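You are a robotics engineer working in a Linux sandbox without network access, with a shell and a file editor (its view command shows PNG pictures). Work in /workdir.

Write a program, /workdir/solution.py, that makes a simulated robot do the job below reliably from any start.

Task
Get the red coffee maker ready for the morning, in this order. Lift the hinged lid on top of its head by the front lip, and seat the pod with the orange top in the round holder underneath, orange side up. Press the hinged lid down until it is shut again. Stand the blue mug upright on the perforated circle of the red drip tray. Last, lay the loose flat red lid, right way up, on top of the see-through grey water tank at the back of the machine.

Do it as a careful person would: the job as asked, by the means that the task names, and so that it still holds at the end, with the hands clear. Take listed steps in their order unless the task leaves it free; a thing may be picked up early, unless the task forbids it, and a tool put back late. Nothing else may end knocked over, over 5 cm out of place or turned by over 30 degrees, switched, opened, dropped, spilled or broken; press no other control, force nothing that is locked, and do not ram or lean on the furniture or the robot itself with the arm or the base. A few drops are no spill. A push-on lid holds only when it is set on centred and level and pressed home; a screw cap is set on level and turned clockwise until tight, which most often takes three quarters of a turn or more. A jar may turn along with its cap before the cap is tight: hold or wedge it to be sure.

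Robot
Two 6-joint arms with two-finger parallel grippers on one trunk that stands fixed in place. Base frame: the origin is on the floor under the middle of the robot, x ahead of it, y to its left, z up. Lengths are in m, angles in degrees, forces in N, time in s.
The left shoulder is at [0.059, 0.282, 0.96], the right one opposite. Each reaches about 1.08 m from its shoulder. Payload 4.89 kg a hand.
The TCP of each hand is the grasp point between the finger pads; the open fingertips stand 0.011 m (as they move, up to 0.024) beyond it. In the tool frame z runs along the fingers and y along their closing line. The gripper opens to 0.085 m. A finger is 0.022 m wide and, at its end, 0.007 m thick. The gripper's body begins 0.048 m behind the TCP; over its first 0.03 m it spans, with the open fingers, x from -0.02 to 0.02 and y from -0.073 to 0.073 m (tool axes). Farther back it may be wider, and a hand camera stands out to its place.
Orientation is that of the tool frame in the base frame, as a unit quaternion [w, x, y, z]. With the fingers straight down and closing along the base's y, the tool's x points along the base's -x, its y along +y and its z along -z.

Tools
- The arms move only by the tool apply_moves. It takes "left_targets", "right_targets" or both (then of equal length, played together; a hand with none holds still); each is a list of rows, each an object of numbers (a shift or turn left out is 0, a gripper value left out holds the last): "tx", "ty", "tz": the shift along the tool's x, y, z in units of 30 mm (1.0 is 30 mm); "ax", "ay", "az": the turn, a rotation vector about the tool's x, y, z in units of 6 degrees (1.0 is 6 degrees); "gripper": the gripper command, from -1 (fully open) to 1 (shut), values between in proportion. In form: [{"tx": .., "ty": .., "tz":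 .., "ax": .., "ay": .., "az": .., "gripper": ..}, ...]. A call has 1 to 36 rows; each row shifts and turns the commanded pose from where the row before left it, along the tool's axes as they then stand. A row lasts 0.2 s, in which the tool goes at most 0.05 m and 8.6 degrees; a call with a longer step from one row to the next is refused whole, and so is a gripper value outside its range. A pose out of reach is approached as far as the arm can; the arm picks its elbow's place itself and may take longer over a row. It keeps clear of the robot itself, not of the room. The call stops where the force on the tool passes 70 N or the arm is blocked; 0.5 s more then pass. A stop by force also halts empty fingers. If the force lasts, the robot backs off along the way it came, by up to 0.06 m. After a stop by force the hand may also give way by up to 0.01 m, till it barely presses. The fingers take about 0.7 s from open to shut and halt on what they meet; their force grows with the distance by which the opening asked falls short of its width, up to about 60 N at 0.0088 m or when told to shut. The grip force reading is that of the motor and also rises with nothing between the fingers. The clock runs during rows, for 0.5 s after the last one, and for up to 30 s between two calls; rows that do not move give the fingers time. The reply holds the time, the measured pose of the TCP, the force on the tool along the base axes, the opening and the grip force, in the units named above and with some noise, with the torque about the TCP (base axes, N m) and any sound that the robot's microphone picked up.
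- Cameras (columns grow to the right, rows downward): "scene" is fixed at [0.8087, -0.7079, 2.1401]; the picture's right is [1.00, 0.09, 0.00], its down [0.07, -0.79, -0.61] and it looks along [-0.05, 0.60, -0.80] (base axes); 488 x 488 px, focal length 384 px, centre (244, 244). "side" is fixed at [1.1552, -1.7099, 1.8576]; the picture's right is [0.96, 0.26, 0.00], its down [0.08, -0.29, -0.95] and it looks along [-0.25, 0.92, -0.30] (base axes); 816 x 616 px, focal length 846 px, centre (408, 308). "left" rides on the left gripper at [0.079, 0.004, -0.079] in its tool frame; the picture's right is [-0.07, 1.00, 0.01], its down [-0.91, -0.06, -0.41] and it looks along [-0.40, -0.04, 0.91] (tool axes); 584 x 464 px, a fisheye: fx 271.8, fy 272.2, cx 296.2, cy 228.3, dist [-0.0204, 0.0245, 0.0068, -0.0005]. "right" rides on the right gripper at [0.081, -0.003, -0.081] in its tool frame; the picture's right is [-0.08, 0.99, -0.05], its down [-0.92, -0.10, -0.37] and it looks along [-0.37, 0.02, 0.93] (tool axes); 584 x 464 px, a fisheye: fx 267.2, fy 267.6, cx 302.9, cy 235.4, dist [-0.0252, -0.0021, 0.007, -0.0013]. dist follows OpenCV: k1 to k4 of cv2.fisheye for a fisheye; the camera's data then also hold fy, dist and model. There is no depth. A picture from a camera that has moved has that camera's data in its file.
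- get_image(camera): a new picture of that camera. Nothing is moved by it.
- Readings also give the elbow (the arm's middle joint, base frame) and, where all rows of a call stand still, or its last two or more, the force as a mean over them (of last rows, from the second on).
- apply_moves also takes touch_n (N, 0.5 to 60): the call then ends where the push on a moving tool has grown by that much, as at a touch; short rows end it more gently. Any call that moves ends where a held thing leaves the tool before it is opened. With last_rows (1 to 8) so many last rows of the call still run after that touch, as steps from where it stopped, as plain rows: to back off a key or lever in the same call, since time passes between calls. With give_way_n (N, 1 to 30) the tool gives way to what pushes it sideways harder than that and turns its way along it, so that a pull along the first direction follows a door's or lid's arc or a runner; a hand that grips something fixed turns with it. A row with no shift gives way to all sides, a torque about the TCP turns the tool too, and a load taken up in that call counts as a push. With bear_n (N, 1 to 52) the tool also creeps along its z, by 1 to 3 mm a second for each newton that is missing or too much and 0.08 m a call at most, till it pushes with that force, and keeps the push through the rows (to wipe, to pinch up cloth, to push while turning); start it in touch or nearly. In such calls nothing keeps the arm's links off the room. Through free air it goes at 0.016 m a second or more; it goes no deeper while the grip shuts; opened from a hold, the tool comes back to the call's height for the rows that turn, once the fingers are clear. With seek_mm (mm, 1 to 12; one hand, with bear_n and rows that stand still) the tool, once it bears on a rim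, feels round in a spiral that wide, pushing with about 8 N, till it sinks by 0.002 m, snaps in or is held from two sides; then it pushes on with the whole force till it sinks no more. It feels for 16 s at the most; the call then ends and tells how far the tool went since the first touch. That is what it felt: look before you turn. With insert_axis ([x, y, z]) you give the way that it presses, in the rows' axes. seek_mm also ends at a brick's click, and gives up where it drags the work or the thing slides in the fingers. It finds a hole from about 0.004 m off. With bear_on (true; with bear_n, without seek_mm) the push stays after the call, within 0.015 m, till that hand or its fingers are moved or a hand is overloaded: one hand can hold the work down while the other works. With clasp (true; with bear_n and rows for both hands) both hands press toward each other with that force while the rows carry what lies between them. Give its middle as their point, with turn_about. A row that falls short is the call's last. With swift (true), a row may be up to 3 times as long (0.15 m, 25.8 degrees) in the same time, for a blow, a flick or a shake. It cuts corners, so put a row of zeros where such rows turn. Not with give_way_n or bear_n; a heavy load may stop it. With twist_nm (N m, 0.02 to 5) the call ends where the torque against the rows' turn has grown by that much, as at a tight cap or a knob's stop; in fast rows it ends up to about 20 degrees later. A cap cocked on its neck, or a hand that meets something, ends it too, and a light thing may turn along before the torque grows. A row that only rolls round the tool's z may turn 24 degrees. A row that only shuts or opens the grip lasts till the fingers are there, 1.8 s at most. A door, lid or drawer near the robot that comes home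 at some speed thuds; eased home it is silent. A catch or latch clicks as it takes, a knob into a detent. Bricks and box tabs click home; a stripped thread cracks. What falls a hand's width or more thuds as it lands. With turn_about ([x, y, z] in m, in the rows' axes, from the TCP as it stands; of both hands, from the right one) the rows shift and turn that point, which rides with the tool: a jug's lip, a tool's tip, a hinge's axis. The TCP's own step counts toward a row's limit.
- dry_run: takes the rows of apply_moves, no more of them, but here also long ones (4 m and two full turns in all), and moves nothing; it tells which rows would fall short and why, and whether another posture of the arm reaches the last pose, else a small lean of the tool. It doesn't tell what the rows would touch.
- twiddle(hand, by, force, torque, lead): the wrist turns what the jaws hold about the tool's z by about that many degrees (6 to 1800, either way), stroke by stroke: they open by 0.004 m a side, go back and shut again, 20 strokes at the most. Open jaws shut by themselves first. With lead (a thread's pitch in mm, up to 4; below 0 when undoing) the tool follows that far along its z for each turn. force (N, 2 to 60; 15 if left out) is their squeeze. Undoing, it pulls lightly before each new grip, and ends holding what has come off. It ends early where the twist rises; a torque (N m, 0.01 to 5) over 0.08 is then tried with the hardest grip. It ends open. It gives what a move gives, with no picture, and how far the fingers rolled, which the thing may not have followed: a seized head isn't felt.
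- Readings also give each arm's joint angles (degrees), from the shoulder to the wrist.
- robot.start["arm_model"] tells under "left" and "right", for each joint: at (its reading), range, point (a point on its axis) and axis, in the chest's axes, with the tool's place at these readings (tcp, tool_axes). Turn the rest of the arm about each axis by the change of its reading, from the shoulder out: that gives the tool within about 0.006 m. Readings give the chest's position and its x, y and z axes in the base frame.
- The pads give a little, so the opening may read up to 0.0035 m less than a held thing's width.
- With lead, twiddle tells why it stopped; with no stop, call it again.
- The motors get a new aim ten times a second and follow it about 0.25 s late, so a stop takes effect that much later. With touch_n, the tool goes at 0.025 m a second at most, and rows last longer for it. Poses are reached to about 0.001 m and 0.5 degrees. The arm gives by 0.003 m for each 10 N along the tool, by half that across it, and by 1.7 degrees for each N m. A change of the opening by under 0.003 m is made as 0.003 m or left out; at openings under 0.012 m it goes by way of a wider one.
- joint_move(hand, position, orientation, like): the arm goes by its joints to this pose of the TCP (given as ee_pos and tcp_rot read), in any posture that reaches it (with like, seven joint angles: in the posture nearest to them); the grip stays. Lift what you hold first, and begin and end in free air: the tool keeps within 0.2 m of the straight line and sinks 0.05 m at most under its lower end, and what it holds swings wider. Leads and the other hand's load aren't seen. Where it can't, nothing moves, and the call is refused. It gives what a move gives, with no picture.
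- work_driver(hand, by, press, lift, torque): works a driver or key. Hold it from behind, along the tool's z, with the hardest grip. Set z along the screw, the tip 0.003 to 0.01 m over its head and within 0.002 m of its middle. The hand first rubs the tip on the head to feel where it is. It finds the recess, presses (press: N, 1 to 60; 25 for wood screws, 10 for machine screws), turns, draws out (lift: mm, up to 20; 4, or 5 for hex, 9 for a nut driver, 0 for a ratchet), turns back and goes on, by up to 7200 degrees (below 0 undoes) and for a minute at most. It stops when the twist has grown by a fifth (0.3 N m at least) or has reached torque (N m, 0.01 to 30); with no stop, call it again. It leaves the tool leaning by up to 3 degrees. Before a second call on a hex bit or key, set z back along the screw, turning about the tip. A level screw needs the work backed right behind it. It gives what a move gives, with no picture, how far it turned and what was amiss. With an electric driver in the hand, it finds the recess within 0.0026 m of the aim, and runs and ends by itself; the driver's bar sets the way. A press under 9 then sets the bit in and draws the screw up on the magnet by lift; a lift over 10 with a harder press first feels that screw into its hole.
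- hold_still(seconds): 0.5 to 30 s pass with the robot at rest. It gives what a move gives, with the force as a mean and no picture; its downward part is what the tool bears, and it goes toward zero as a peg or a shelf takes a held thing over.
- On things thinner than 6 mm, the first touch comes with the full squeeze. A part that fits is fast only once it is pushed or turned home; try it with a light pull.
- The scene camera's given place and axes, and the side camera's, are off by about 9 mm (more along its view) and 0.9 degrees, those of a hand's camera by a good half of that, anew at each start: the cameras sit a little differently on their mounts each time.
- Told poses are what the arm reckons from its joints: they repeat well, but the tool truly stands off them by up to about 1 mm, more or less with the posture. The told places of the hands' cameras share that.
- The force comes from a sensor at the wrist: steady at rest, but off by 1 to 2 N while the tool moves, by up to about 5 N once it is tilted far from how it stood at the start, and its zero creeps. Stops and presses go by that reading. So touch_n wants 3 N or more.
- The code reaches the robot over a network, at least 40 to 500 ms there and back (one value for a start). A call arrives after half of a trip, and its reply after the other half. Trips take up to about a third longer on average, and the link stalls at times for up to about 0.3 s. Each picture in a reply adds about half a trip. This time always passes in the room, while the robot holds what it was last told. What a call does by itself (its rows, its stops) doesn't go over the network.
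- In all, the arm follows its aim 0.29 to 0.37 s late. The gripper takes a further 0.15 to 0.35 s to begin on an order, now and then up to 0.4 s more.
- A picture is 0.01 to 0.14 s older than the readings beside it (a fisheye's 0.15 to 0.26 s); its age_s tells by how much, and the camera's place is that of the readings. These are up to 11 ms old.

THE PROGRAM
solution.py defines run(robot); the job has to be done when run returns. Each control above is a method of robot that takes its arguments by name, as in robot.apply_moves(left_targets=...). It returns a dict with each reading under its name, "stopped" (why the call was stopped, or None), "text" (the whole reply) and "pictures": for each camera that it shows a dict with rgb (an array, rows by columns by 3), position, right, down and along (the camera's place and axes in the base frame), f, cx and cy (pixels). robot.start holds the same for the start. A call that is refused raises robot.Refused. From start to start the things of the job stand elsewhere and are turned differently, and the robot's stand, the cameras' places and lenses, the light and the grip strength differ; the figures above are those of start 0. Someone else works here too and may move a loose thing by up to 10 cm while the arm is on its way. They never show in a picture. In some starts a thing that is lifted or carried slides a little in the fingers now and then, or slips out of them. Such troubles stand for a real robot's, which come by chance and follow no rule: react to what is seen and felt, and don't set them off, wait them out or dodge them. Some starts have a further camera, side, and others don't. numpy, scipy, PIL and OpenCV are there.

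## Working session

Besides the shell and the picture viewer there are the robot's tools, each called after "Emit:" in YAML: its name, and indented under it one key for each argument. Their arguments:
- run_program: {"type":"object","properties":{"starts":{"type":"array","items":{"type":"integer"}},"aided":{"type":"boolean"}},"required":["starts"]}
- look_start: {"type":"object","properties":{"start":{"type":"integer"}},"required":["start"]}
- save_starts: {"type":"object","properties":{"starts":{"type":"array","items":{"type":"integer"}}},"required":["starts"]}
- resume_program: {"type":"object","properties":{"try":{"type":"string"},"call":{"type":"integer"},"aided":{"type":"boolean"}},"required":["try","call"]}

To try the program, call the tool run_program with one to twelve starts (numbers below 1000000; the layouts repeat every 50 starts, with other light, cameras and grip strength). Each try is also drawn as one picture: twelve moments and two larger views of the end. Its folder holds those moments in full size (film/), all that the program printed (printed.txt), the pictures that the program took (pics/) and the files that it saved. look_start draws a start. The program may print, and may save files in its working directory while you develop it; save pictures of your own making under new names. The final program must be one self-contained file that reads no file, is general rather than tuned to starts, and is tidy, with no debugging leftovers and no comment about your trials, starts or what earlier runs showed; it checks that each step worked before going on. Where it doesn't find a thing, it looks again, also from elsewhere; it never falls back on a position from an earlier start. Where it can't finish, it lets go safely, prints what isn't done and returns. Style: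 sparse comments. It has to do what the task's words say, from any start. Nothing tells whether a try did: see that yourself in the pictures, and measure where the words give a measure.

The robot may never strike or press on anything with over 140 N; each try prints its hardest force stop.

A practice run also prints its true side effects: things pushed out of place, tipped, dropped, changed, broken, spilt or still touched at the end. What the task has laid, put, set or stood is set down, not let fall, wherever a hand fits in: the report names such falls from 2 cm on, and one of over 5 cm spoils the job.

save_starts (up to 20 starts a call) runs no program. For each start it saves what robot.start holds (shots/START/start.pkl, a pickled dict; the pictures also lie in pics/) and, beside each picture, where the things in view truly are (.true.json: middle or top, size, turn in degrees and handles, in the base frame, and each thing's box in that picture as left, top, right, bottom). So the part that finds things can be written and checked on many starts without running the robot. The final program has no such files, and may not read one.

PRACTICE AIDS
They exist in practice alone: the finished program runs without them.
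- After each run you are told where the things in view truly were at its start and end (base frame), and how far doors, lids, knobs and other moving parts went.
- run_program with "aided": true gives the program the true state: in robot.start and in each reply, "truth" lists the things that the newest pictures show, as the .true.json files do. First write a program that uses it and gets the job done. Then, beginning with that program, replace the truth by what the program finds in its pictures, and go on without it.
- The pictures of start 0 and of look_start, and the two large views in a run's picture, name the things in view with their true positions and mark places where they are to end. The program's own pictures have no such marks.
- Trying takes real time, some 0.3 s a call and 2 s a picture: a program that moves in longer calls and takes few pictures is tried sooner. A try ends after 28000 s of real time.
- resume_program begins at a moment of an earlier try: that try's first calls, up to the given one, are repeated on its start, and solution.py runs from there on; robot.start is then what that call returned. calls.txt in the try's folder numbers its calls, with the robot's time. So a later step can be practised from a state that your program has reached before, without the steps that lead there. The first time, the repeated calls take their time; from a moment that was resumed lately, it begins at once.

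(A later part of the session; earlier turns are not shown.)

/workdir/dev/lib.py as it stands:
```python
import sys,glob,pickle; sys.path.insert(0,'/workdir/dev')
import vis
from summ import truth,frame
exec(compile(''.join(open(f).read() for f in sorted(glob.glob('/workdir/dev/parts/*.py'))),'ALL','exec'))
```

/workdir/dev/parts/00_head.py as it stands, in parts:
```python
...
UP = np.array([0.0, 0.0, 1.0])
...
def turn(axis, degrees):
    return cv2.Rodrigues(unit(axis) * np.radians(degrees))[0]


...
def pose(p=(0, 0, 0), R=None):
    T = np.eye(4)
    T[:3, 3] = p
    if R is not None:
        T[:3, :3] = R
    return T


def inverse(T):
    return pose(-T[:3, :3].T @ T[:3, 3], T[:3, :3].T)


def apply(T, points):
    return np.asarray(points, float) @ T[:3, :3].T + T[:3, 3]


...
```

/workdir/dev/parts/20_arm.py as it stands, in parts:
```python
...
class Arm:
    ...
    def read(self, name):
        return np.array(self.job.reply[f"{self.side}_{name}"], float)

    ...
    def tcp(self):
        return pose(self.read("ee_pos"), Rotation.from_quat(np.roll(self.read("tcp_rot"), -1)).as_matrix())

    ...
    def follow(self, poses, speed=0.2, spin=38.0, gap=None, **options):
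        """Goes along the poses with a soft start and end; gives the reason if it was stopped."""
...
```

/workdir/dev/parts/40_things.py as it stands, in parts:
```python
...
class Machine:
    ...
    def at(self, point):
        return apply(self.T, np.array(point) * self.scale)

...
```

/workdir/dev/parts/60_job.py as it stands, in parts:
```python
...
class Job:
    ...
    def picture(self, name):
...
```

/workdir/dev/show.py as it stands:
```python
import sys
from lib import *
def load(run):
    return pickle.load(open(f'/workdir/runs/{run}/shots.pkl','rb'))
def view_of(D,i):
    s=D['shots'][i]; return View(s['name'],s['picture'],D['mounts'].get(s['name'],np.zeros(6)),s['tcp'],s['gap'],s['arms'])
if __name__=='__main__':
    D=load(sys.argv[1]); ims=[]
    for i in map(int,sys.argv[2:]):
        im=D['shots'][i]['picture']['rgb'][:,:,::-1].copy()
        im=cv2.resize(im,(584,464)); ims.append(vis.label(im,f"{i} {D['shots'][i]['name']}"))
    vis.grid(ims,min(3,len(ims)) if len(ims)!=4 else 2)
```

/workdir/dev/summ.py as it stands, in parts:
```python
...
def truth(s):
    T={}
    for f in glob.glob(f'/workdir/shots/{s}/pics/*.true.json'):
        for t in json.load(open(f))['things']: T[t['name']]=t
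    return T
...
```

Emit:
run_program:
  starts: [92,100,101,102,103,104,105,106,107,108,109,110]
  aided: true

```text
start 92: the program ran to its end; ended at 501 s after 218 calls; force stops 0; side effects: none; picture: runs/038_start92/film.png
truly, at the start (base frame, m): coffee maker lid middle [0.81, 0.235, 1.364], turned to -0.0 degrees (shut 0.0, open 80.0); mild coffee pod middle [0.693, -0.055, 1.057], turned -112.0 degrees; mug middle [0.742, -0.347, 1.088], turned 59.0 degrees; drip tray top [0.791, 0.197, 1.073], turned -39.0 degrees; water tank lid middle [0.869, -0.128, 1.046], turned 44.0 degrees; coffee maker water tank middle [0.893, 0.381, 1.203], turned 158.0 degrees; pod coffee maker middle [0.857, 0.291, 1.186], turned -22.0 degrees; coffee maker drip tray middle [0.806, 0.181, 1.054], turned -39.0 degrees; eight ounce brew button middle [0.894, 0.23, 1.201], slid to -0.0 (shut 0.0, open 0.002); six ounce brew button middle [0.894, 0.23, 1.167], slid to -0.0 (shut 0.0, open 0.002); coffee maker power button middle [0.894, 0.23, 1.128], slid to -0.0 (shut 0.0, open 0.002)
truly, at the end (base frame, m): coffee maker lid middle [0.81, 0.235, 1.364], turned to 0.3 degrees (shut 0.0, open 80.0); mild coffee pod middle [0.803, 0.218, 1.322], turned -90.0 degrees; pod holder top [0.804, 0.219, 1.299], turned -22.0 degrees; mug middle [0.774, 0.21, 1.127], turned 138.0 degrees; drip tray top [0.791, 0.197, 1.073], turned -39.0 degrees; water tank lid middle [0.893, 0.38, 1.318], turned 158.0 degrees; coffee maker water tank middle [0.893, 0.381, 1.203], turned 158.0 degrees
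truly, parts that move: coffee maker lid turns from 0 (shut) to 80 (open) degrees: -0 at the start, -0 to 76.5 on the way, 0.3 at the end; eight ounce brew button slides from 0 (shut) to 2 (open) mm: -0 at the start, -0 to -0 on the way, -0 at the end; six ounce brew button slides from 0 (shut) to 2 (open) mm: -0 at the start, -0 to -0 on the way, -0 at the end; coffee maker power button slides from 0 (shut) to 2 (open) mm: -0 at the start, -0 to -0 on the way, -0 at the end; tap spout turns from 0 (shut) to -60 (open) degrees: 0 at the start, 0 to 0 on the way, 0 at the end; tap lever turns from 0 (shut) to 55 (open) degrees: 0 at the start, 0 to 0 on the way, 0 at the end; drying rack link turns from 0 (shut) to 85 (open) degrees: -0 at the start, -0 to -0 on the way, -0 at the end; drying rack link turns from 0 (shut) to 85 (open) degrees: -0 at the start, -0 to -0 on the way, -0 at the end
The coffee maker is ready.

start 100: the program ran to its end; ended at 470 s after 241 calls; force stops 0; side effects: none; picture: runs/038_start100/film.png
truly, at the start (base frame, m): coffee maker lid middle [0.873, 0.19, 1.343], turned to -0.0 degrees (shut 0.0, open 80.0); mild coffee pod middle [0.841, -0.068, 1.046], turned -44.0 degrees; pod holder top [0.865, 0.175, 1.28], turned -28.0 degrees; mug middle [0.644, -0.504, 1.076], turned -8.0 degrees; drip tray top [0.848, 0.155, 1.062], turned -33.0 degrees; water tank lid middle [0.878, -0.203, 1.034], turned -44.0 degrees; coffee maker water tank middle [0.966, 0.319, 1.187], turned 153.0 degrees; pod coffee maker middle [0.923, 0.239, 1.171], turned -28.0 degrees; coffee maker drip tray middle [0.864, 0.142, 1.043], turned -33.0 degrees
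truly, at the end (base frame, m): coffee maker lid middle [0.872, 0.191, 1.344], turned to 0.2 degrees (shut 0.0, open 80.0); mild coffee pod middle [0.864, 0.177, 1.303], turned -49.0 degrees; pod holder top [0.864, 0.176, 1.28], turned -28.0 degrees; mug middle [0.835, 0.168, 1.116], turned 137.0 degrees; drip tray top [0.848, 0.155, 1.062], turned -33.0 degrees; water tank lid middle [0.967, 0.32, 1.3], turned -28.0 degrees; coffee maker water tank middle [0.966, 0.319, 1.187], turned 152.0 degrees
truly, parts that move: coffee maker lid turns from 0 (shut) to 80 (open) degrees: -0 at the start, -0 to 76 on the way, 0.2 at the end; eight ounce brew button slides from 0 (shut) to 2 (open) mm: -0 at the start, -0 to -0 on the way, -0 at the end; six ounce brew button slides from 0 (shut) to 2 (open) mm: -0 at the start, -0 to -0 on the way, -0 at the end; coffee maker power button slides from 0 (shut) to 2 (open) mm: -0 at the start, -0 to -0 on the way, -0 at the end; tap lever turns from 0 (shut) to 55 (open) degrees: 0 at the start, 0 to 0 on the way, 0 at the end; tap spout turns from 0 (shut) to -60 (open) degrees: 0 at the start, 0 to 0 on the way, 0 at the end; drying rack link turns from 0 (shut) to 85 (open) degrees: -0 at the start, -0 to -0 on the way, -0 at the end
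The coffee maker is ready.

start 101: the program ran to its end; ended at 386 s after 180 calls; force stops 0; side effects: none; picture: runs/038_start101/film.png
truly, at the start (base frame, m): coffee maker lid middle [0.8, 0.362, 1.223], turned to -0.0 degrees (shut 0.0, open 80.0); mild coffee pod middle [0.698, 0.029, 0.928], turned -19.0 degrees; pod holder top [0.794, 0.346, 1.16], turned -19.0 degrees; mug middle [0.713, -0.389, 0.952], turned -152.0 degrees; drip tray top [0.786, 0.32, 0.939], turned -14.0 degrees; water tank lid middle [0.88, -0.013, 0.916], turned -114.0 degrees; coffee maker water tank middle [0.873, 0.506, 1.068], turned 161.0 degrees
truly, at the end (base frame, m): coffee maker lid middle [0.799, 0.364, 1.223], turned to 0.3 degrees (shut 0.0, open 80.0); mild coffee pod middle [0.793, 0.348, 1.182], turned -19.0 degrees; pod holder top [0.793, 0.347, 1.16], turned -20.0 degrees; mug middle [0.782, 0.305, 0.986], turned -105.0 degrees; drip tray top [0.786, 0.32, 0.939], turned -14.0 degrees; water tank lid middle [0.872, 0.506, 1.179], turned -19.0 degrees; coffee maker water tank middle [0.873, 0.506, 1.068], turned 160.0 degrees
truly, parts that move: coffee maker lid turns from 0 (shut) to 80 (open) degrees: -0 at the start, -0 to 76.3 on the way, 0.3 at the end; eight ounce brew button slides from 0 (shut) to 2 (open) mm: -0 at the start, -0 to -0 on the way, -0 at the end; six ounce brew button slides from 0 (shut) to 2 (open) mm: -0 at the start, -0 to -0 on the way, -0 at the end; coffee maker power button slides from 0 (shut) to 2 (open) mm: -0 at the start, -0 to -0 on the way, -0 at the end; tap lever turns from 0 (shut) to 55 (open) degrees: 0 at the start, 0 to 0 on the way, 0 at the end; tap spout turns from 0 (shut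) to -60 (open) degrees: 0 at the start, 0 to 0 on the way, 0 at the end; drying rack link turns from 0 (shut) to 85 (open) degrees: -0 at the start, -0 to -0 on the way, -0 at the end
The coffee maker is ready.

start 102: the program ran to its end; ended at 825 s after 368 calls; force stops 0; side effects: tank lid on the floor; jug broken; tank lid was dropped, not set down; picture: runs/038_start102/film.png
truly, at the start (base frame, m): coffee maker lid middle [0.813, 0.371, 1.11], turned to -0.0 degrees (shut 0.0, open 80.0); mild coffee pod middle [0.715, 0.12, 0.838], turned -123.0 degrees; mug middle [0.778, -0.161, 0.86], turned -70.0 degrees; drip tray top [0.797, 0.34, 0.848], turned -31.0 degrees; water tank lid middle [0.853, 0.061, 0.828], turned 180.0 degrees; coffee maker water tank middle [0.878, 0.504, 0.967], turned 161.0 degrees
truly, at the end (base frame, m): coffee maker lid middle [0.812, 0.371, 1.11], turned to 0.2 degrees (shut 0.0, open 80.0); mild coffee pod middle [0.808, 0.357, 1.073], turned 116.0 degrees; pod holder top [0.807, 0.356, 1.052], turned -19.0 degrees; mug middle [0.797, 0.325, 0.891], turned -94.0 degrees; drip tray top [0.797, 0.34, 0.848], turned -31.0 degrees; water tank lid middle [0.059, 0.27, 0.018], turned 163.0 degrees; coffee maker water tank middle [0.878, 0.504, 0.967], turned 161.0 degrees
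truly, parts that move: coffee maker lid turns from 0 (shut) to 80 (open) degrees: -0 at the start, -0 to 76.5 on the way, 0.2 at the end; eight ounce brew button slides from 0 (shut) to 2 (open) mm: -0 at the start, -0 to -0 on the way, -0 at the end; six ounce brew button slides from 0 (shut) to 2 (open) mm: -0 at the start, -0 to -0 on the way, -0 at the end; coffee maker power button slides from 0 (shut) to 2 (open) mm: -0 at the start, -0 to -0 on the way, -0 at the end; tap spout turns from 0 (shut) to -60 (open) degrees: 0 at the start, 0 to 0 on the way, 0 at the end; tap lever turns from 0 (shut) to 55 (open) degrees: 0 at the start, 0 to 0 on the way, 0 at the end; drying rack link turns from 0 (shut) to 85 (open) degrees: 0 at the start, 0 to 0 on the way, 0 at the end; drying rack link turns from 0 (shut) to 85 (open) degrees: -0 at the start, -0 to -0 on the way, -0 at the end
Could not lay the lid on the tank: the tank lid is nowhere to be seen
Could not lay the lid on the tank: the tank lid is nowhere to be seen
Could not lay the lid on the tank: the tank lid is nowhere to be seen
Not done: lay the lid on the tank

start 103: the program ran to its end; ended at 403 s after 211 calls; force stops 0; side effects: brewer was pushed out of place; drip tray was pushed out of place; picture: runs/038_start103/film.png
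truly, at the start (base frame, m): coffee maker lid middle [0.865, 0.152, 1.221], turned to -0.0 degrees (shut 0.0, open 80.0); mild coffee pod middle [0.772, -0.064, 0.944], turned -103.0 degrees; pod holder top [0.857, 0.138, 1.162], turned -31.0 degrees; mug middle [0.606, -0.477, 0.97], turned 37.0 degrees; drip tray top [0.843, 0.116, 0.957], turned -28.0 degrees; water tank lid middle [0.864, -0.128, 0.933], turned 71.0 degrees; coffee maker water tank middle [0.96, 0.27, 1.075], turned 149.0 degrees
truly, at the end (base frame, m): coffee maker lid middle [0.803, 0.126, 1.221], turned to 0.3 degrees (shut 0.0, open 80.0); mild coffee pod middle [0.794, 0.113, 1.183], turned -131.0 degrees; pod holder top [0.794, 0.112, 1.162], turned -34.0 degrees; mug middle [0.794, 0.065, 1.006], turned -90.0 degrees; drip tray top [0.794, 0.08, 0.957], turned -48.0 degrees; water tank lid middle [0.904, 0.239, 1.18], turned 146.0 degrees; coffee maker water tank middle [0.903, 0.239, 1.075], turned 146.0 degrees
truly, parts that move: coffee maker lid turns from 0 (shut) to 80 (open) degrees: -0 at the start, -0 to 76.9 on the way, 0.3 at the end; eight ounce brew button slides from 0 (shut) to 2 (open) mm: -0 at the start, -0 to -0 on the way, -0 at the end; six ounce brew button slides from 0 (shut) to 2 (open) mm: -0 at the start, -0 to -0 on the way, -0 at the end; coffee maker power button slides from 0 (shut) to 2 (open) mm: -0 at the start, -0 to -0 on the way, -0 at the end; tap lever turns from 0 (shut) to 55 (open) degrees: 0 at the start, 0 to 0 on the way, 0 at the end; tap spout turns from 0 (shut) to -60 (open) degrees: 0 at the start, 0 to 0 on the way, 0 at the end; drying rack link turns from 0 (shut) to 85 (open) degrees: -0 at the start, -0 to -0 on the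 way, -0 at the end; drying rack link turns from 0 (shut) to 85 (open) degrees: 0 at the start, 0 to 0 on the way, 0 at the end
The coffee maker is ready.

start 104: the program ran to its end; ended at 442 s after 181 calls; force stops 0; side effects: none; picture: runs/038_start104/film.png
truly, at the start (base frame, m): coffee maker lid middle [0.447, 0.767, 1.39], turned to -0.0 degrees (shut 0.0, open 80.0); mild coffee pod middle [0.537, 0.496, 1.083], turned 16.0 degrees; mug middle [0.632, 0.336, 1.114], turned -100.0 degrees; drip tray top [0.463, 0.72, 1.099], turned 24.0 degrees; water tank lid middle [0.733, 0.502, 1.071], turned -123.0 degrees; coffee maker water tank middle [0.421, 0.934, 1.229], turned -163.0 degrees; pod coffee maker middle [0.449, 0.84, 1.212], turned 16.0 degrees; coffee maker drip tray middle [0.484, 0.726, 1.08], turned 24.0 degrees; eight ounce brew button middle [0.516, 0.815, 1.228], slid to -0.0 (shut 0.0, open 0.002); six ounce brew button middle [0.516, 0.815, 1.193], slid to -0.0 (shut 0.0, open 0.002); coffee maker power button middle [0.516, 0.815, 1.154], slid to -0.0 (shut 0.0, open 0.002); coffee maker plug middle [0.431, 1.017, 1.081], turned -51.0 degrees; paper towel roll middle [0.357, 1.157, 1.23], turned 84.0 degrees
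truly, at the end (base frame, m): coffee maker lid middle [0.445, 0.767, 1.391], turned to 0.2 degrees (shut 0.0, open 80.0); mild coffee pod middle [0.45, 0.751, 1.348], turned 17.0 degrees; mug middle [0.46, 0.703, 1.155], turned -98.0 degrees; drip tray top [0.463, 0.72, 1.099], turned 24.0 degrees; water tank lid middle [0.422, 0.932, 1.345], turned 16.0 degrees; coffee maker water tank middle [0.42, 0.934, 1.229], turned -164.0 degrees
truly, parts that move: coffee maker lid turns from 0 (shut) to 80 (open) degrees: -0 at the start, -0 to 76.6 on the way, 0.2 at the end; eight ounce brew button slides from 0 (shut) to 2 (open) mm: -0 at the start, -0 to -0 on the way, -0 at the end; six ounce brew button slides from 0 (shut) to 2 (open) mm: -0 at the start, -0 to -0 on the way, -0 at the end; coffee maker power button slides from 0 (shut) to 2 (open) mm: -0 at the start, -0 to -0 on the way, -0 at the end; tap spout turns from 0 (shut) to -60 (open) degrees: 0 at the start, 0 to 0 on the way, 0 at the end; tap lever turns from 0 (shut) to 55 (open) degrees: 0 at the start, 0 to 0 on the way, 0 at the end; drying rack link turns from 0 (shut) to 85 (open) degrees: -0 at the start, -0 to -0 on the way, -0 at the end; drying rack link turns from 0 (shut) to 85 (open) degrees: -0 at the start, -0 to -0 on the way, -0 at the end
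The coffee maker is ready.

start 105: the program ran to its end; ended at 349 s after 175 calls; force stops 0; side effects: none; picture: runs/038_start105/film.png
truly, at the start (base frame, m): coffee maker lid middle [0.888, 0.088, 1.213], turned to -0.0 degrees (shut 0.0, open 80.0); mild coffee pod middle [0.724, -0.184, 0.942], turned 180.0 degrees; pod holder top [0.88, 0.074, 1.155], turned -32.0 degrees; mug middle [0.657, -0.291, 0.969], turned -142.0 degrees; drip tray top [0.86, 0.056, 0.956], turned -23.0 degrees; water tank lid middle [0.861, -0.241, 0.931], turned -4.0 degrees; coffee maker water tank middle [0.982, 0.202, 1.071], turned 148.0 degrees
truly, at the end (base frame, m): coffee maker lid middle [0.887, 0.089, 1.213], turned to 0.2 degrees (shut 0.0, open 80.0); mild coffee pod middle [0.878, 0.076, 1.176], turned -97.0 degrees; pod holder top [0.878, 0.076, 1.155], turned -32.0 degrees; mug middle [0.851, 0.044, 1.005], turned -129.0 degrees; drip tray top [0.86, 0.056, 0.956], turned -23.0 degrees; water tank lid middle [0.983, 0.204, 1.173], turned -32.0 degrees; coffee maker water tank middle [0.982, 0.203, 1.071], turned 148.0 degrees
truly, parts that move: coffee maker lid turns from 0 (shut) to 80 (open) degrees: -0 at the start, -0 to 76.5 on the way, 0.2 at the end; eight ounce brew button slides from 0 (shut) to 2 (open) mm: -0 at the start, -0 to -0 on the way, -0 at the end; six ounce brew button slides from 0 (shut) to 2 (open) mm: -0 at the start, -0 to -0 on the way, -0 at the end; coffee maker power button slides from 0 (shut) to 2 (open) mm: -0 at the start, -0 to -0 on the way, -0 at the end; tap lever turns from 0 (shut) to 55 (open) degrees: 0 at the start, 0 to 0 on the way, 0 at the end; tap spout turns from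 0 (shut) to -60 (open) degrees: 0 at the start, 0 to 0 on the way, 0 at the end; drying rack link turns from 0 (shut) to 85 (open) degrees: 0 at the start, 0 to 0 on the way, 0 at the end
The coffee maker is ready.

start 106: the program ran to its end; ended at 405 s after 209 calls; force stops 0; side effects: none; picture: runs/038_start106/film.png
truly, at the start (base frame, m): coffee maker lid middle [0.817, 0.336, 1.294], turned to -0.0 degrees (shut 0.0, open 80.0); mild coffee pod middle [0.684, -0.025, 0.989], turned 131.0 degrees; mug middle [0.784, -0.245, 1.016], turned 125.0 degrees; drip tray top [0.798, 0.277, 1.004], turned -1.0 degrees; water tank lid middle [0.894, -0.008, 0.978], turned 171.0 degrees; coffee maker water tank middle [0.889, 0.486, 1.134], turned 162.0 degrees; pod coffee maker middle [0.859, 0.394, 1.118], turned -18.0 degrees; coffee maker drip tray middle [0.818, 0.275, 0.985], turned -1.0 degrees; eight ounce brew button middle [0.901, 0.335, 1.133], slid to -0.0 (shut 0.0, open 0.002); six ounce brew button middle [0.901, 0.335, 1.098], slid to -0.0 (shut 0.0, open 0.002); coffee maker power button middle [0.901, 0.335, 1.06], slid to -0.0 (shut 0.0, open 0.002)
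truly, at the end (base frame, m): coffee maker lid middle [0.817, 0.336, 1.295], turned to 0.3 degrees (shut 0.0, open 80.0); mild coffee pod middle [0.812, 0.319, 1.252], turned 155.0 degrees; mug middle [0.782, 0.289, 1.055], turned 148.0 degrees; drip tray top [0.798, 0.277, 1.004], turned -1.0 degrees; water tank lid middle [0.891, 0.484, 1.249], turned 162.0 degrees; coffee maker water tank middle [0.889, 0.486, 1.134], turned 162.0 degrees
truly, parts that move: coffee maker lid turns from 0 (shut) to 80 (open) degrees: -0 at the start, -0 to 76.5 on the way, 0.3 at the end; eight ounce brew button slides from 0 (shut) to 2 (open) mm: -0 at the start, -0 to -0 on the way, -0 at the end; six ounce brew button slides from 0 (shut) to 2 (open) mm: -0 at the start, -0 to -0 on the way, -0 at the end; coffee maker power button slides from 0 (shut) to 2 (open) mm: -0 at the start, -0 to -0 on the way, -0 at the end; tap lever turns from 0 (shut) to 55 (open) degrees: 0 at the start, 0 to 0 on the way, 0 at the end; tap spout turns from 0 (shut) to -60 (open) degrees: 0 at the start, 0 to 0 on the way, 0 at the end; drying rack link turns from 0 (shut) to 85 (open) degrees: -0 at the start, -0 to -0 on the way, -0 at the end; drying rack link turns from 0 (shut) to 85 (open) degrees: -0 at the start, -0 to -0 on the way, -0 at the end
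The coffee maker is ready.

start 107: the program ran to its end; ended at 377 s after 184 calls; force stops 0; side effects: none; picture: runs/038_start107/film.png
truly, at the start (base frame, m): coffee maker lid middle [0.835, 0.196, 1.099], turned to -0.0 degrees (shut 0.0, open 80.0); mild coffee pod middle [0.724, 0.017, 0.827], turned 120.0 degrees; pod holder top [0.828, 0.181, 1.041], turned -25.0 degrees; mug middle [0.714, -0.435, 0.848], turned -123.0 degrees; drip tray top [0.817, 0.154, 0.836], turned -43.0 degrees; water tank lid middle [0.856, -0.102, 0.816], turned -22.0 degrees; coffee maker water tank middle [0.915, 0.321, 0.956], turned 155.0 degrees
truly, at the end (base frame, m): coffee maker lid middle [0.835, 0.196, 1.099], turned to 0.3 degrees (shut 0.0, open 80.0); mild coffee pod middle [0.827, 0.181, 1.061], turned 114.0 degrees; pod holder top [0.828, 0.181, 1.041], turned -25.0 degrees; mug middle [0.811, 0.137, 0.879], turned -98.0 degrees; drip tray top [0.817, 0.154, 0.836], turned -43.0 degrees; water tank lid middle [0.913, 0.32, 1.058], turned -25.0 degrees; coffee maker water tank middle [0.915, 0.321, 0.956], turned 155.0 degrees
truly, parts that move: coffee maker lid turns from 0 (shut) to 80 (open) degrees: -0 at the start, -0 to 75.8 on the way, 0.3 at the end; eight ounce brew button slides from 0 (shut) to 2 (open) mm: -0 at the start, -0 to -0 on the way, -0 at the end; six ounce brew button slides from 0 (shut) to 2 (open) mm: -0 at the start, -0 to -0 on the way, -0 at the end; coffee maker power button slides from 0 (shut) to 2 (open) mm: -0 at the start, -0 to -0 on the way, -0 at the end; tap lever turns from 0 (shut) to 55 (open) degrees: 0 at the start, 0 to 0 on the way, 0 at the end; tap spout turns from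 0 (shut) to -60 (open) degrees: 0 at the start, 0 to 0 on the way, 0 at the end
The coffee maker is ready.

start 108: the program ran to its end; ended at 584 s after 297 calls; force stops 0; side effects: pod tipped; pod on the floor; picture: runs/038_start108/film.png
truly, at the start (base frame, m): coffee maker lid middle [0.847, 0.264, 1.208], turned to -0.0 degrees (shut 0.0, open 80.0); mild coffee pod middle [0.688, 0.067, 0.933], turned -76.0 degrees; pod holder top [0.841, 0.249, 1.149], turned -24.0 degrees; mug middle [0.812, -0.363, 0.959], turned -97.0 degrees; drip tray top [0.819, 0.225, 0.946], turned -11.0 degrees; water tank lid middle [0.866, -0.034, 0.922], turned 52.0 degrees; coffee maker water tank middle [0.926, 0.392, 1.063], turned 156.0 degrees
truly, at the end (base frame, m): coffee maker lid middle [0.874, 0.32, 1.244], turned to 76.5 degrees (shut 0.0, open 80.0); mild coffee pod middle [0.465, 0.362, 0.021], turned -66.0 degrees; pod holder top [0.843, 0.249, 1.149], turned -23.0 degrees; mug middle [0.792, -0.301, 0.959], turned -97.0 degrees; drip tray top [0.819, 0.225, 0.946], turned -11.0 degrees; water tank lid middle [0.866, -0.034, 0.922], turned 52.0 degrees; coffee maker water tank middle [0.926, 0.393, 1.063], turned 157.0 degrees
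truly, parts that move: coffee maker lid turns from 0 (shut) to 80 (open) degrees: -0 at the start, -0 to 76.5 on the way, 76.5 at the end; eight ounce brew button slides from 0 (shut) to 2 (open) mm: -0 at the start, -0 to -0 on the way, -0 at the end; six ounce brew button slides from 0 (shut) to 2 (open) mm: -0 at the start, -0 to -0 on the way, -0 at the end; coffee maker power button slides from 0 (shut) to 2 (open) mm: -0 at the start, -0 to -0 on the way, -0 at the end; tap spout turns from 0 (shut) to -60 (open) degrees: 0 at the start, 0 to 0 on the way, 0 at the end; tap lever turns from 0 (shut) to 55 (open) degrees: 0 at the start, 0 to 0 on the way, 0 at the end; drying rack link turns from 0 (shut) to 85 (open) degrees: 0 at the start, 0 to 0 on the way, 0 at the end; drying rack link turns from 0 (shut) to 85 (open) degrees: 0 at the start, 0 to 0 on the way, 0 at the end
Could not seat the pod: the pod is nowhere to be seen
Could not seat the pod: the pod is nowhere to be seen
Could not seat the pod: the pod is nowhere to be seen
Not done: seat the pod, shut the hinged lid, stand the mug on the tray, lay the lid on the tank

start 109: the program ran to its end; ended at 376 s after 188 calls; force stops 0; side effects: none; picture: runs/038_start109/film.png
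truly, at the start (base frame, m): coffee maker lid middle [0.873, 0.272, 1.296], turned to -0.0 degrees (shut 0.0, open 80.0); mild coffee pod middle [0.755, -0.023, 1.001], turned -85.0 degrees; pod holder top [0.866, 0.256, 1.233], turned -25.0 degrees; mug middle [0.681, -0.405, 1.029], turned -167.0 degrees; drip tray top [0.849, 0.218, 1.015], turned -6.0 degrees; water tank lid middle [0.897, -0.14, 0.989], turned -66.0 degrees; coffee maker water tank middle [0.961, 0.407, 1.141], turned 155.0 degrees; pod coffee maker middle [0.921, 0.323, 1.125], turned -25.0 degrees; coffee maker drip tray middle [0.87, 0.213, 0.997], turned -6.0 degrees; eight ounce brew button middle [0.953, 0.261, 1.14], slid to -0.0 (shut 0.0, open 0.002)
truly, at the end (base frame, m): coffee maker lid middle [0.872, 0.272, 1.297], turned to 0.3 degrees (shut 0.0, open 80.0); mild coffee pod middle [0.863, 0.256, 1.256], turned -73.0 degrees; pod holder top [0.864, 0.257, 1.233], turned -26.0 degrees; mug middle [0.844, 0.202, 1.066], turned -111.0 degrees; drip tray top [0.849, 0.218, 1.015], turned -6.0 degrees; water tank lid middle [0.961, 0.407, 1.253], turned -25.0 degrees; coffee maker water tank middle [0.961, 0.407, 1.141], turned 154.0 degrees
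truly, parts that move: coffee maker lid turns from 0 (shut) to 80 (open) degrees: -0 at the start, -0 to 76.6 on the way, 0.3 at the end; eight ounce brew button slides from 0 (shut) to 2 (open) mm: -0 at the start, -0 to -0 on the way, -0 at the end; six ounce brew button slides from 0 (shut) to 2 (open) mm: -0 at the start, -0 to -0 on the way, -0 at the end; coffee maker power button slides from 0 (shut) to 2 (open) mm: -0 at the start, -0 to -0 on the way, -0 at the end; tap lever turns from 0 (shut) to 55 (open) degrees: 0 at the start, 0 to 0 on the way, 0 at the end; tap spout turns from 0 (shut) to -60 (open) degrees: 0 at the start, 0 to 0 on the way, 0 at the end; drying rack link turns from 0 (shut) to 85 (open) degrees: -0 at the start, -0 to -0 on the way, -0 at the end; drying rack link turns from 0 (shut) to 85 (open) degrees: -0 at the start, -0 to -0 on the way, -0 at the end
The coffee maker is ready.

start 110: the program ran to its end; ended at 358 s after 193 calls; force stops 0; side effects: none; picture: runs/038_start110/film.png
truly, at the start (base frame, m): coffee maker lid middle [0.808, 0.163, 1.295], turned to -0.0 degrees (shut 0.0, open 80.0); mild coffee pod middle [0.745, -0.093, 0.992], turned -27.0 degrees; pod holder top [0.8, 0.148, 1.231], turned -28.0 degrees; mug middle [0.56, -0.291, 1.019], turned -7.0 degrees; drip tray top [0.782, 0.115, 1.003], turned -43.0 degrees; water tank lid middle [0.826, -0.244, 0.98], turned -29.0 degrees; coffee maker water tank middle [0.905, 0.298, 1.136], turned 152.0 degrees; pod coffee maker middle [0.86, 0.213, 1.12], turned -28.0 degrees; eight ounce brew button middle [0.89, 0.149, 1.134], slid to -0.0 (shut 0.0, open 0.002); coffee maker drip tray middle [0.796, 0.099, 0.986],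 turned -43.0 degrees; six ounce brew button middle [0.89, 0.149, 1.1], slid to -0.0 (shut 0.0, open 0.002); coffee maker power button middle [0.89, 0.149, 1.062], slid to -0.0 (shut 0.0, open 0.002)
truly, at the end (base frame, m): coffee maker lid middle [0.807, 0.164, 1.296], turned to 0.3 degrees (shut 0.0, open 80.0); mild coffee pod middle [0.798, 0.15, 1.254], turned -36.0 degrees; pod holder top [0.799, 0.148, 1.231], turned -29.0 degrees; mug middle [0.783, 0.096, 1.054], turned -83.0 degrees; drip tray top [0.782, 0.115, 1.003], turned -43.0 degrees; water tank lid middle [0.905, 0.296, 1.25], turned -28.0 degrees; coffee maker water tank middle [0.905, 0.298, 1.136], turned 151.0 degrees
truly, parts that move: coffee maker lid turns from 0 (shut) to 80 (open) degrees: -0 at the start, -0 to 76 on the way, 0.3 at the end; eight ounce brew button slides from 0 (shut) to 2 (open) mm: -0 at the start, -0 to -0 on the way, -0 at the end; six ounce brew button slides from 0 (shut) to 2 (open) mm: -0 at the start, -0 to -0 on the way, -0 at the end; coffee maker power button slides from 0 (shut) to 2 (open) mm: -0 at the start, -0 to -0 on the way, -0 at the end; tap lever turns from 0 (shut) to 55 (open) degrees: 0 at the start, 0 to 0 on the way, 0 at the end; tap spout turns from 0 (shut) to -60 (open) degrees: 0 at the start, 0 to 0 on the way, 0 at the end; drying rack link turns from 0 (shut) to 85 (open) degrees: -0 at the start, -0 to -0 on the way, -0 at the end; drying rack link turns from 0 (shut) to 85 (open) degrees: -0 at the start, -0 to -0 on the way, -0 at the end
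The coffee maker is ready.
```

```bash
cd /workdir/dev; python3 brief.py 038 | sed -E 's/ I0\.[0-9]+\[[^]]*\] [0-9.]+\/0//g; s/S0\.[0-9]+\[[^]]*\] //; s/\[[0-9]+ p[0-9]+\] FINAL/F/'
```

```text
92: |pod 3.0 L 45.0 P-0.4 |mug 1.2 R via 20.0 |mug 1.0 L 55.0 |lid 1.2 R via 12.0 |lid 1.7 L 43.0 slid6 [188 p75] STOP the held thing left the tool slid26 [192 p76] TROUBLE the tank lid is not in the hand |lid 1.3 L 43.0 F lid 0.3 mug 2.2/0 tank 1.0/0 yaw -0.1
100: |pod 5.4 L 45.0 [44 p16] TROUBLE the pod is not in the hand |pod 5.5 L 45.0 P12. |mug 1.7 R via 20.0 slid5 |mug 1.1 L 55.0 slid19 slid26 [147 p58] PUT DOWN |mug 0.8 L 55.0 slid9 [175 p70] carry stopped TOUCH |lid 1.2 R via 24.0 [198 p79] STOP the held thing left the tool slid18 [202 p80] TROUBLE the tank lid is not in the hand |lid 3.5 L 50.0 F lid 0.2 mug 1.7/0 tank 1.4/0 yaw -0.2
101: |pod 2.1 L 25.0 P8.9 |mug 1.4 R 55.0 |lid 1.1 R via 24.0 |lid 1.1 L 24.0 F lid 0.3 mug 4.0/0 tank 1.0/0 yaw -0.2
102: |pod 1.7 L 15.0 [47 p19] STOP the held thing left the tool slid186 [51 p20] TROUBLE the pod is not in the hand [60 p25] LYING 27.2 [193.8 122.5 0.3] 82.0/82 [70 p31] LYING 24.1 [234.2 -485.6 0.3] 82.0/82 [79 p35] LYING 48.5 [278.7 -822.5 0.3] 82.0/82 [83 p35] TROUBLE no grasp takes the pod to its place [92 p40] LYING 40.5 [142.9 -620.8 31.1] 180.0/82 [101 p45] LYING 24.9 [398.2 -611. 0.3] 82.0/82 [113 p50] LYING 29.0 [365.2 -115.3 0.3] 82.0/82 [122 p54] LYING 29.0 [181.4 -585.6 0.3] 82.0/82 [130 p58] LYING 23.4 [-9.7 -972.1 2.] 180.0/82 [139 p62] LYING 67.5 [-0.8 0.2 0.3] 82.0/82 |pod 2.0 L via 45.0 slid17 [169 p75] LYING 69.6 [-1.6 0.6 1.3] 82.0/82 |pod 2.1 R via 45.0 |pod 1.7 L 15.0 P4.9 |mug 1.6 R 55.0 |lid 1.8 L 12.0 slid3 [302 p129] SOUND heard: thud [302 p129] STOP the held thing left the tool [303 p129] SOUND heard: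 thud slid1319 [306 p130] TROUBLE the tank lid is not in the hand F lid 0.2 mug 3.2/0 tank 851.8/0 yaw 0.0
103: |pod 2.4 L 25.0 slid11 P28.1 |mug 4.0 R 45.0 |lid 2.1 R via 43.0 |lid 1.3 L 33.0 F lid 0.3 mug 3.0/0 tank 1.0/0 yaw -3.2
104: |pod 2.0 L 15.0 P14.2 |mug 2.8 L 45.0 |lid 0.5 L via 0.0 |lid 1.4 L 24.0 [145 p57] STOP the held thing left the tool slid66 [149 p58] TROUBLE the tank lid is not in the hand |lid 2.0 L 24.0 F lid 0.2 mug 3.3/0 tank 2.8/0 yaw -0.7
105: |pod 4.6 L 45.0 P15. |mug 1.1 R 55.0 |lid 0.6 R via 0.0 |lid 1.7 L 43.0 F lid 0.2 mug 3.1/0 tank 1.4/0 yaw -0.2
106: |pod 2.7 L 35.0 [44 p16] TROUBLE the pod is not in the hand [54 p21] LYING 27.3 [-44. -2.4 1.6] 180.0/0 [65 p27] LYING 93.5 [0.4 -3. 1.6] 0.0/0 |pod 2.8 L 35.0 P6. |mug 2.8 L 55.0 |lid 1.4 R via 24.0 |lid 1.4 L 33.0 F lid 0.3 mug 1.7/0 tank 2.8/0 yaw -0.0
107: [40 p16] LYING 95.4 [0. -0.2 1.7] 0.0/0 |pod 1.7 L 15.0 P3.5 |mug 1.1 R 55.0 |lid 4.7 L 24.0 slid4 [141 p58] PUT DOWN |lid 1.4 L 24.0 F lid 0.3 mug 3.6/0 tank 2.2/0 yaw 0.1
108: |pod 2.3 L 25.0 [43 p17] STOP the held thing left the tool slid44 [47 p18] TROUBLE the pod is not in the hand [56 p23] LYING 66.5 [-0.2 0.4 1.6] 82.0/82 |pod 1.6 L via 118.0 [80 p33] LYING 45.2 [-4.2 3.4 1.6] 82.0/82 |pod 3.8 L via 55.0 |pod 2.1 L 25.0 [115 p48] SOUND heard: thud [115 p48] STOP the held thing left the tool [116 p48] SOUND heard: thud slid1088 [119 p49] TROUBLE the pod is not in the hand [128 p54] LYING 23.4 [299.3 117.5 911.6] 82.0/82 [140 p60] LYING 25.0 [554. -98.4 911.6] 82.0/82 [148 p64] LYING 28.5 [562.2 -175. 911.6] 82.0/82 [157 p68] LYING 27.0 [358.6 -636.4 911.6] 82.0/82 [165 p72] LYING 27.0 [331.4 -627.7 946.4] 180.0/82 [176 p77] LYING 21.1 [278.5 26.7 911.6] 82.0/82 [184 p81] LYING 28.3 [147.2 355.9 944.8] 82.0/82 [194 p86] LYING 29.2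 [324.5 34.1 911.6] 82.0/82 [196 p88] NOTICED mug fit 0.54/35 mug err [17.4 18.1 -0.1] yaw 103.3 lean 0.0/0  [206 p92] LYING 30.5 [505.1 -122.1 944.8] 82.0/82 [217 p97] LYING 20.8 [258.7 -623. 911.6] 82.0/82 [225 p101] LYING 26.4 [375.6 -579.3 911.6] 82.0/82 [236 p106] LYING 25.4 [283.4 26.8 913.3] 180.0/82 [244 p110] LYING 18.7 [207.8 113.7 911.6] 82.0/82 [254 p115] LYING 28.7 [337.7 27.6 944.8] 82.0/82 [268 p122] LYING 23.1 [466.8 -171.1 946.4] 180.0/82 [277 p126] LYING 29.7 [315. -693.9 944.8] 82.0/82 [285 p130] LYING 22.3 [347.8 -709.4 911.6] 82.0/82 [294 p134] LYING 24.8 [558.9 -183.7 911.6] 82.0/82 F lid 76.5 mug 508.2/0 tank 431.2/0 yaw -0.1
109: |pod 3.2 L 45.0 P20.1 |mug 1.4 R 55.0 |lid 2.8 R via 12.0 [131 p50] TROUBLE the fingers did not get round the tank lid |lid 4.2 R via 24.0 |lid 1.9 L 50.0 F lid 0.3 mug 3.0/0 tank 0.0/0 yaw -0.3
110: |pod 2.6 L 35.0 P1.7 |mug 2.1 R 45.0 |lid 0.6 R via 0.0 |lid 1.5 L 37.0 [149 p58] STOP the held thing left the tool slid43 [153 p59] TROUBLE the tank lid is not in the hand |lid 1.6 L 37.0 F lid 0.3 mug 1.7/0 tank 2.0/0 yaw -0.5
```

```bash
cd /workdir/dev; f(){ grep -E "^\[($2) " /workdir/runs/$1/log.txt | sed -E 's/ +/ /g; s/\[ /[/g; s/ size \[[^]]*\]//; s/ yaw 0.0//' | cut -c1-150; echo; }; f 038_start100 "3[6-9]|4[0-4]"; f 038_start106 "3[6-9]|4[0-4]"; f 038_start103 "2[0-9]|3[01]|39|[4-8][0-9]"
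```

```text
[38 p14 99s] pick pod err [56.6 27.1 2.3] lean 0.0/0
[39 p14 103s] down [-1.4 1.3 1.1] [0.0013 0.2817]
[41 p15 106s] gripped 0.0447 0.0 [-1.4 1. 0.9]
[42 p16 106s] hold fit 0.00/0 [0. 0. 0. 0. 0. 0.] 0.0447 pod err [56.4 27.3 2.3] lean 0.5/0
[44 p16 110s] TROUBLE the pod is not in the hand

[38 p14 96s] pick pod err [20.3 90.8 1.6] lean 0.0/0
[39 p14 100s] down [0.1 -0.3 1.1] [0.0004 0.0841]
[41 p15 102s] gripped 0.0464 0.1 [0.1 -0.1 1.4]
[42 p16 102s] hold fit 0.00/0 [0. 0. 0. 0. 0. 0.] 0.0464 pod err [20.3 90.8 1.7] lean 0.0/0
[44 p16 106s] TROUBLE the pod is not in the hand

[23 p9 57s] recheck failed fit 0.11/35 angle 0.0 /0.1 err [120.6 29.4 -2. ] yaw 14.6
[23 p9 57s] course 0.5
[26 p9 63s] in [-3.2 -5.1 -2.7] [0.0509 0.6683]
[30 p11 67s] recheck fit 0.73/235 angle 0.3 /-0.0 err [1.5 -0.3 -1. ] yaw -1.1
[30 p11 67s] course 0.5
[39 p13 90s] recheck fit 0.67/243 angle 42.8 /42.5 err [1.3 -0.2 -1. ] yaw -0.9
[39 p13 90s] course 0.8
[42 p13 100s] in [-4. -3.9 1.9] [0.0007 0.203 ]
[47 p15 110s] recheck fit 0.65/255 angle 76.9 /76.9 err [1. 0.4 -1. ] yaw -0.7
[51 p17 120s] located fit 1.00/39 pod err [-0.1 -0.2 0.5] lean 0.0/0
[51 p17 120s] plan pod 2.4 left False 25.0 0.0454
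[54 p18 130s] hover fit 0.93/64 [0.0008 0.1451]
[54 p18 130s] pick pod err [-0.6 0.4 0.5] lean 0.0/0
[55 p18 134s] down [-1.1 -0.8 0.1] [0.0006 0.4346]
[57 p19 136s] gripped 0.0445 17.9 [-1.2 -0.8 0.2]
[58 p20 136s] hold fit 0.69/44 [0.2 0.2 -0.7 0. 0.1 -0.1] 0.0445 pod err [-0.5 0.5 -0. ] lean 0.1/0
[60 p21 138s] hold fit 0.75/47 [0. -0.2 -0.3 0.7 0.2 0. ] 0.0445 pod err [-0.1 0.6 -0.8] lean 0.8/0
[62 p22 141s] hold fit 0.00/0 [0. 0. 0. 0. 0. 0.] 0.0445 SLID 10.8 pod err [9.7 3.2 -2.7] lean 0.3/29
[64 p23 143s] hold fit 0.00/0 [0. 0. 0. 0. 0. 0.] 0.0445 SLID 11.3 pod err [10.4 2.6 -2.4] lean 0.8/29
[66 p24 146s] hold fit 0.05/3 [0.1 -0. 4.1 -0.3 -1. 0. ] 0.0445 SLID 11.2 pod err [10.5 2.9 0.8] lean 1.7/29
[68 p25 148s] hold fit 0.03/2 [0.1 0. 3.1 0.2 -0.6 -0. ] 0.0445 SLID 11.1 pod err [10.3 3.1 0.4] lean 1.1/29
[70 p26 154s] hold fit 0.00/0 [0. 0. 0. 0. 0. 0.] 0.0445 SLID 11.4 pod err [10.2 2.8 -3.5] lean 0.8/29
[70 p26 154s] recheck fit 0.49/92 angle 76.2 /76.9 err [-0.6 0.7 -1. ] yaw -0.6
[72 p26 158s] lowered TOUCH [-1.4 -0.9 0.1] [-0.1 -0. 33.3] pod err [10.8 2.5 -3.1] lean 0.1/29
[74 p26 162s] lowered TOUCH [-1.7 -1.1 0.3] [3.5 -0.7 30.7] pod err [10.4 2.8 -3.7] lean 0.1/32
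[76 p26 164s] lowered TOUCH [-0.5 -1.3 0.8] [-3.2 0.6 35. ] pod err [10.6 3.1 -3.4] lean 0.3/31
[78 p26 168s] lowered TOUCH [-1.3 0.6 0.9] [0.2 -2.3 32.2] pod err [11.1 3.1 -4.2] lean 0.3/32
[80 p26 171s] lowered TOUCH [-1.2 -1.2 0.1] [0.1 2.1 33.1] pod err [11. 2.6 -4.3] lean 0.2/32
[82 p26 174s] lowered TOUCH [-1.6 -0.6 0.6] [5.9 -0.7 28.7] pod err [10.9 2.9 -4.7] lean 0.1/33
[84 p26 177s] lowered TOUCH [-0.9 -0.6 0.2] [-5.3 0. 34.3] pod err [8.5 2.4 -3.1] lean 0.4/26
[86 p26 181s] lowered TOUCH [-1.3 -0.8 0.1] [0.2 -0.3 31.9] pod err [9.2 2.3 -3.5] lean 0.1/27
```

```bash
cd /workdir/dev; head -8 /workdir/runs/038_start103/log.txt | cut -c1-200; python3 show.py 038_start103 0 1 2 3 4 5
```

```text
[14 p7 31s] survey fit 0.60/678 angle 0.0 /-0.0 err [-0.4 -0.6 -1. ] yaw 0.4 z0 0.2 circle [-0.8 -0.2 -0.6]
[14 p7 31s] course 0.5
[17 p7 46s] in [-4.2 -3.9 2.4] [0.0006 0.2508]
[18 p7 51s] twisted [-6.9 -5.9 -7.2]
[19 p7 52s] swept [-6.7 -5.3 -7.6] [ 0.0658 38.7971]
[23 p9 57s] recheck failed fit 0.11/35 angle 0.0 /0.1 err [120.6  29.4  -2. ] yaw 14.6
[23 p9 57s] course 0.5
[26 p9 63s] in [-3.2 -5.1 -2.7] [0.0509 0.6683]
```

View /workdir/runs/038_start103/film.png

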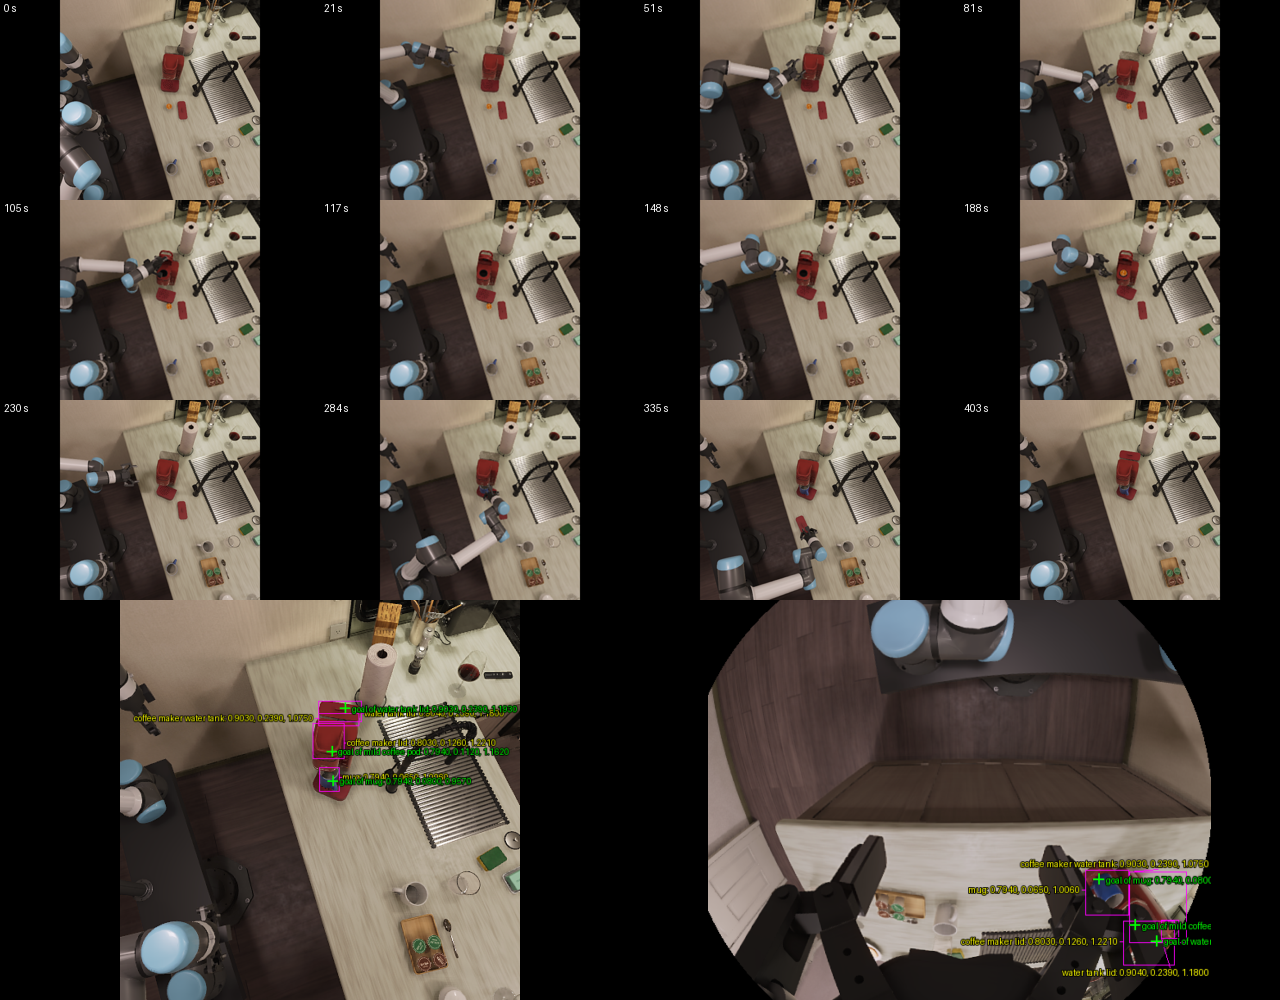

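```bash
cd /workdir/dev; python3 - <<'E'
import glob,re,numpy as np
for d in sorted(glob.glob('/workdir/runs/03[03458]_start*')):
    t=open(d+'/log.txt').read()
    g=lambda w:np.array(re.search(r'\] '+w+r' \[([^\]]*)\]',t)[1].split(),float)
    try: print(d.split('start')[1],np.round(g('twisted')-g('in')).astype(int),int(g('pressed')[2]),end=' | ')
    except Exception as e: pass
E
ls /workdir/runs/038_start103/film; python3 - <<'E'
import cv2,glob
f=sorted(glob.glob('/workdir/runs/038_start103/film/*'))
im=cv2.imread(f[2]); print(im.shape)
E
```

```text
10 [ 0 -1  0] 17 | 11 [ 2 -3 -1] 10 | 12 [ 0  0 -1] 8 | 14 [ 0 -1  0] 11 | 16 [ 1 -1 -3] 6 | 18 [0 0 0] 16 | 20 [0 0 0] 8 | 22 [0 0 0] 18 | 23 [ 0 -2  0] 14 | 24 [ 0 -1  0] 17 | 25 [ 1 -2 -1] 0 | 26 [1 0 0] 6 | 27 [ 0  0 -1] 26 | 15 [0 0 0] 9 | 28 [-4 -3 -7] 28 | 29 [0 0 2] 17 | 30 [-2 -1 -1] 25 | 31 [1 1 0] 18 | 33 [ 0  0 -1] 6 | 34 [ 2 -3 -2] 2 | 15 [ 0  1 -2] 9 | 17 [ 1 -4 -3] 22 | 19 [1 0 1] 2 | 32 [ 0 -1  0] 2 | 33 [0 0 0] 6 | 35 [ 0 -2 -4] 3 | 36 [ 1 -2 -2] 7 | 37 [ 0  0 -1] 0 | 38 [ 2 -3 -3] 16 | 39 [ 0  0 -1] 12 | 100 [ 0  0 -1] 12 | 101 [ 0 -2 -1] 8 | 102 [ 0  0 -1] 4 | 103 [ -3  -2 -10] 28 | 104 [ 2 -1 -3] 14 | 105 [ 0 -2 -3] 15 | 106 [ 1  0 -1] 6 | 107 [ 0 -2 -3] 3 | 109 [0 0 0] 20 | 110 [-1  2 -2] 1 | 92 [ 1 -1 -1] 0 | 00_0s.png
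01_21s.png
02_51s.png
03_81s.png
04_105s.png
05_117s.png
06_148s.png
07_188s.png
08_230s.png
09_284s.png
10_335s.png
11_403s.png
(400, 640, 3)
```

```bash
cd /workdir/dev; cat > b_tw.py <<'E'
def state(job,tag):
    job.picture('scene'); job.picture('left'); L=job.truth['coffee maker lid']; m=job.machine; a=job.main
    print(tag,L['now'],np.round((L['pivot']-m.at(m.HINGE))*1000),np.round(a.force,1),np.round(a.read('moment')@a.tcp[:3,:3],2),round(a.gap*1000,1))
def body(job):
    arm=job.main; gap=0.08; P=arm.tcp
    fingertip=apply(P,(0,-np.sign(P[2,1])*(gap/2+0.0035),0)); about=pose(fingertip,P[:3,:3])
    state(job,0)
    for part in (15,25,30,35,40,45,50,55,60,70,80):
        arm.follow([about@pose(R=turn(UP,-part))@inverse(about)@P],0.02,12); state(job,part)
E
python3 mkexp.py 038_start103 8 b_tw.py
```

```text
(no output)
```

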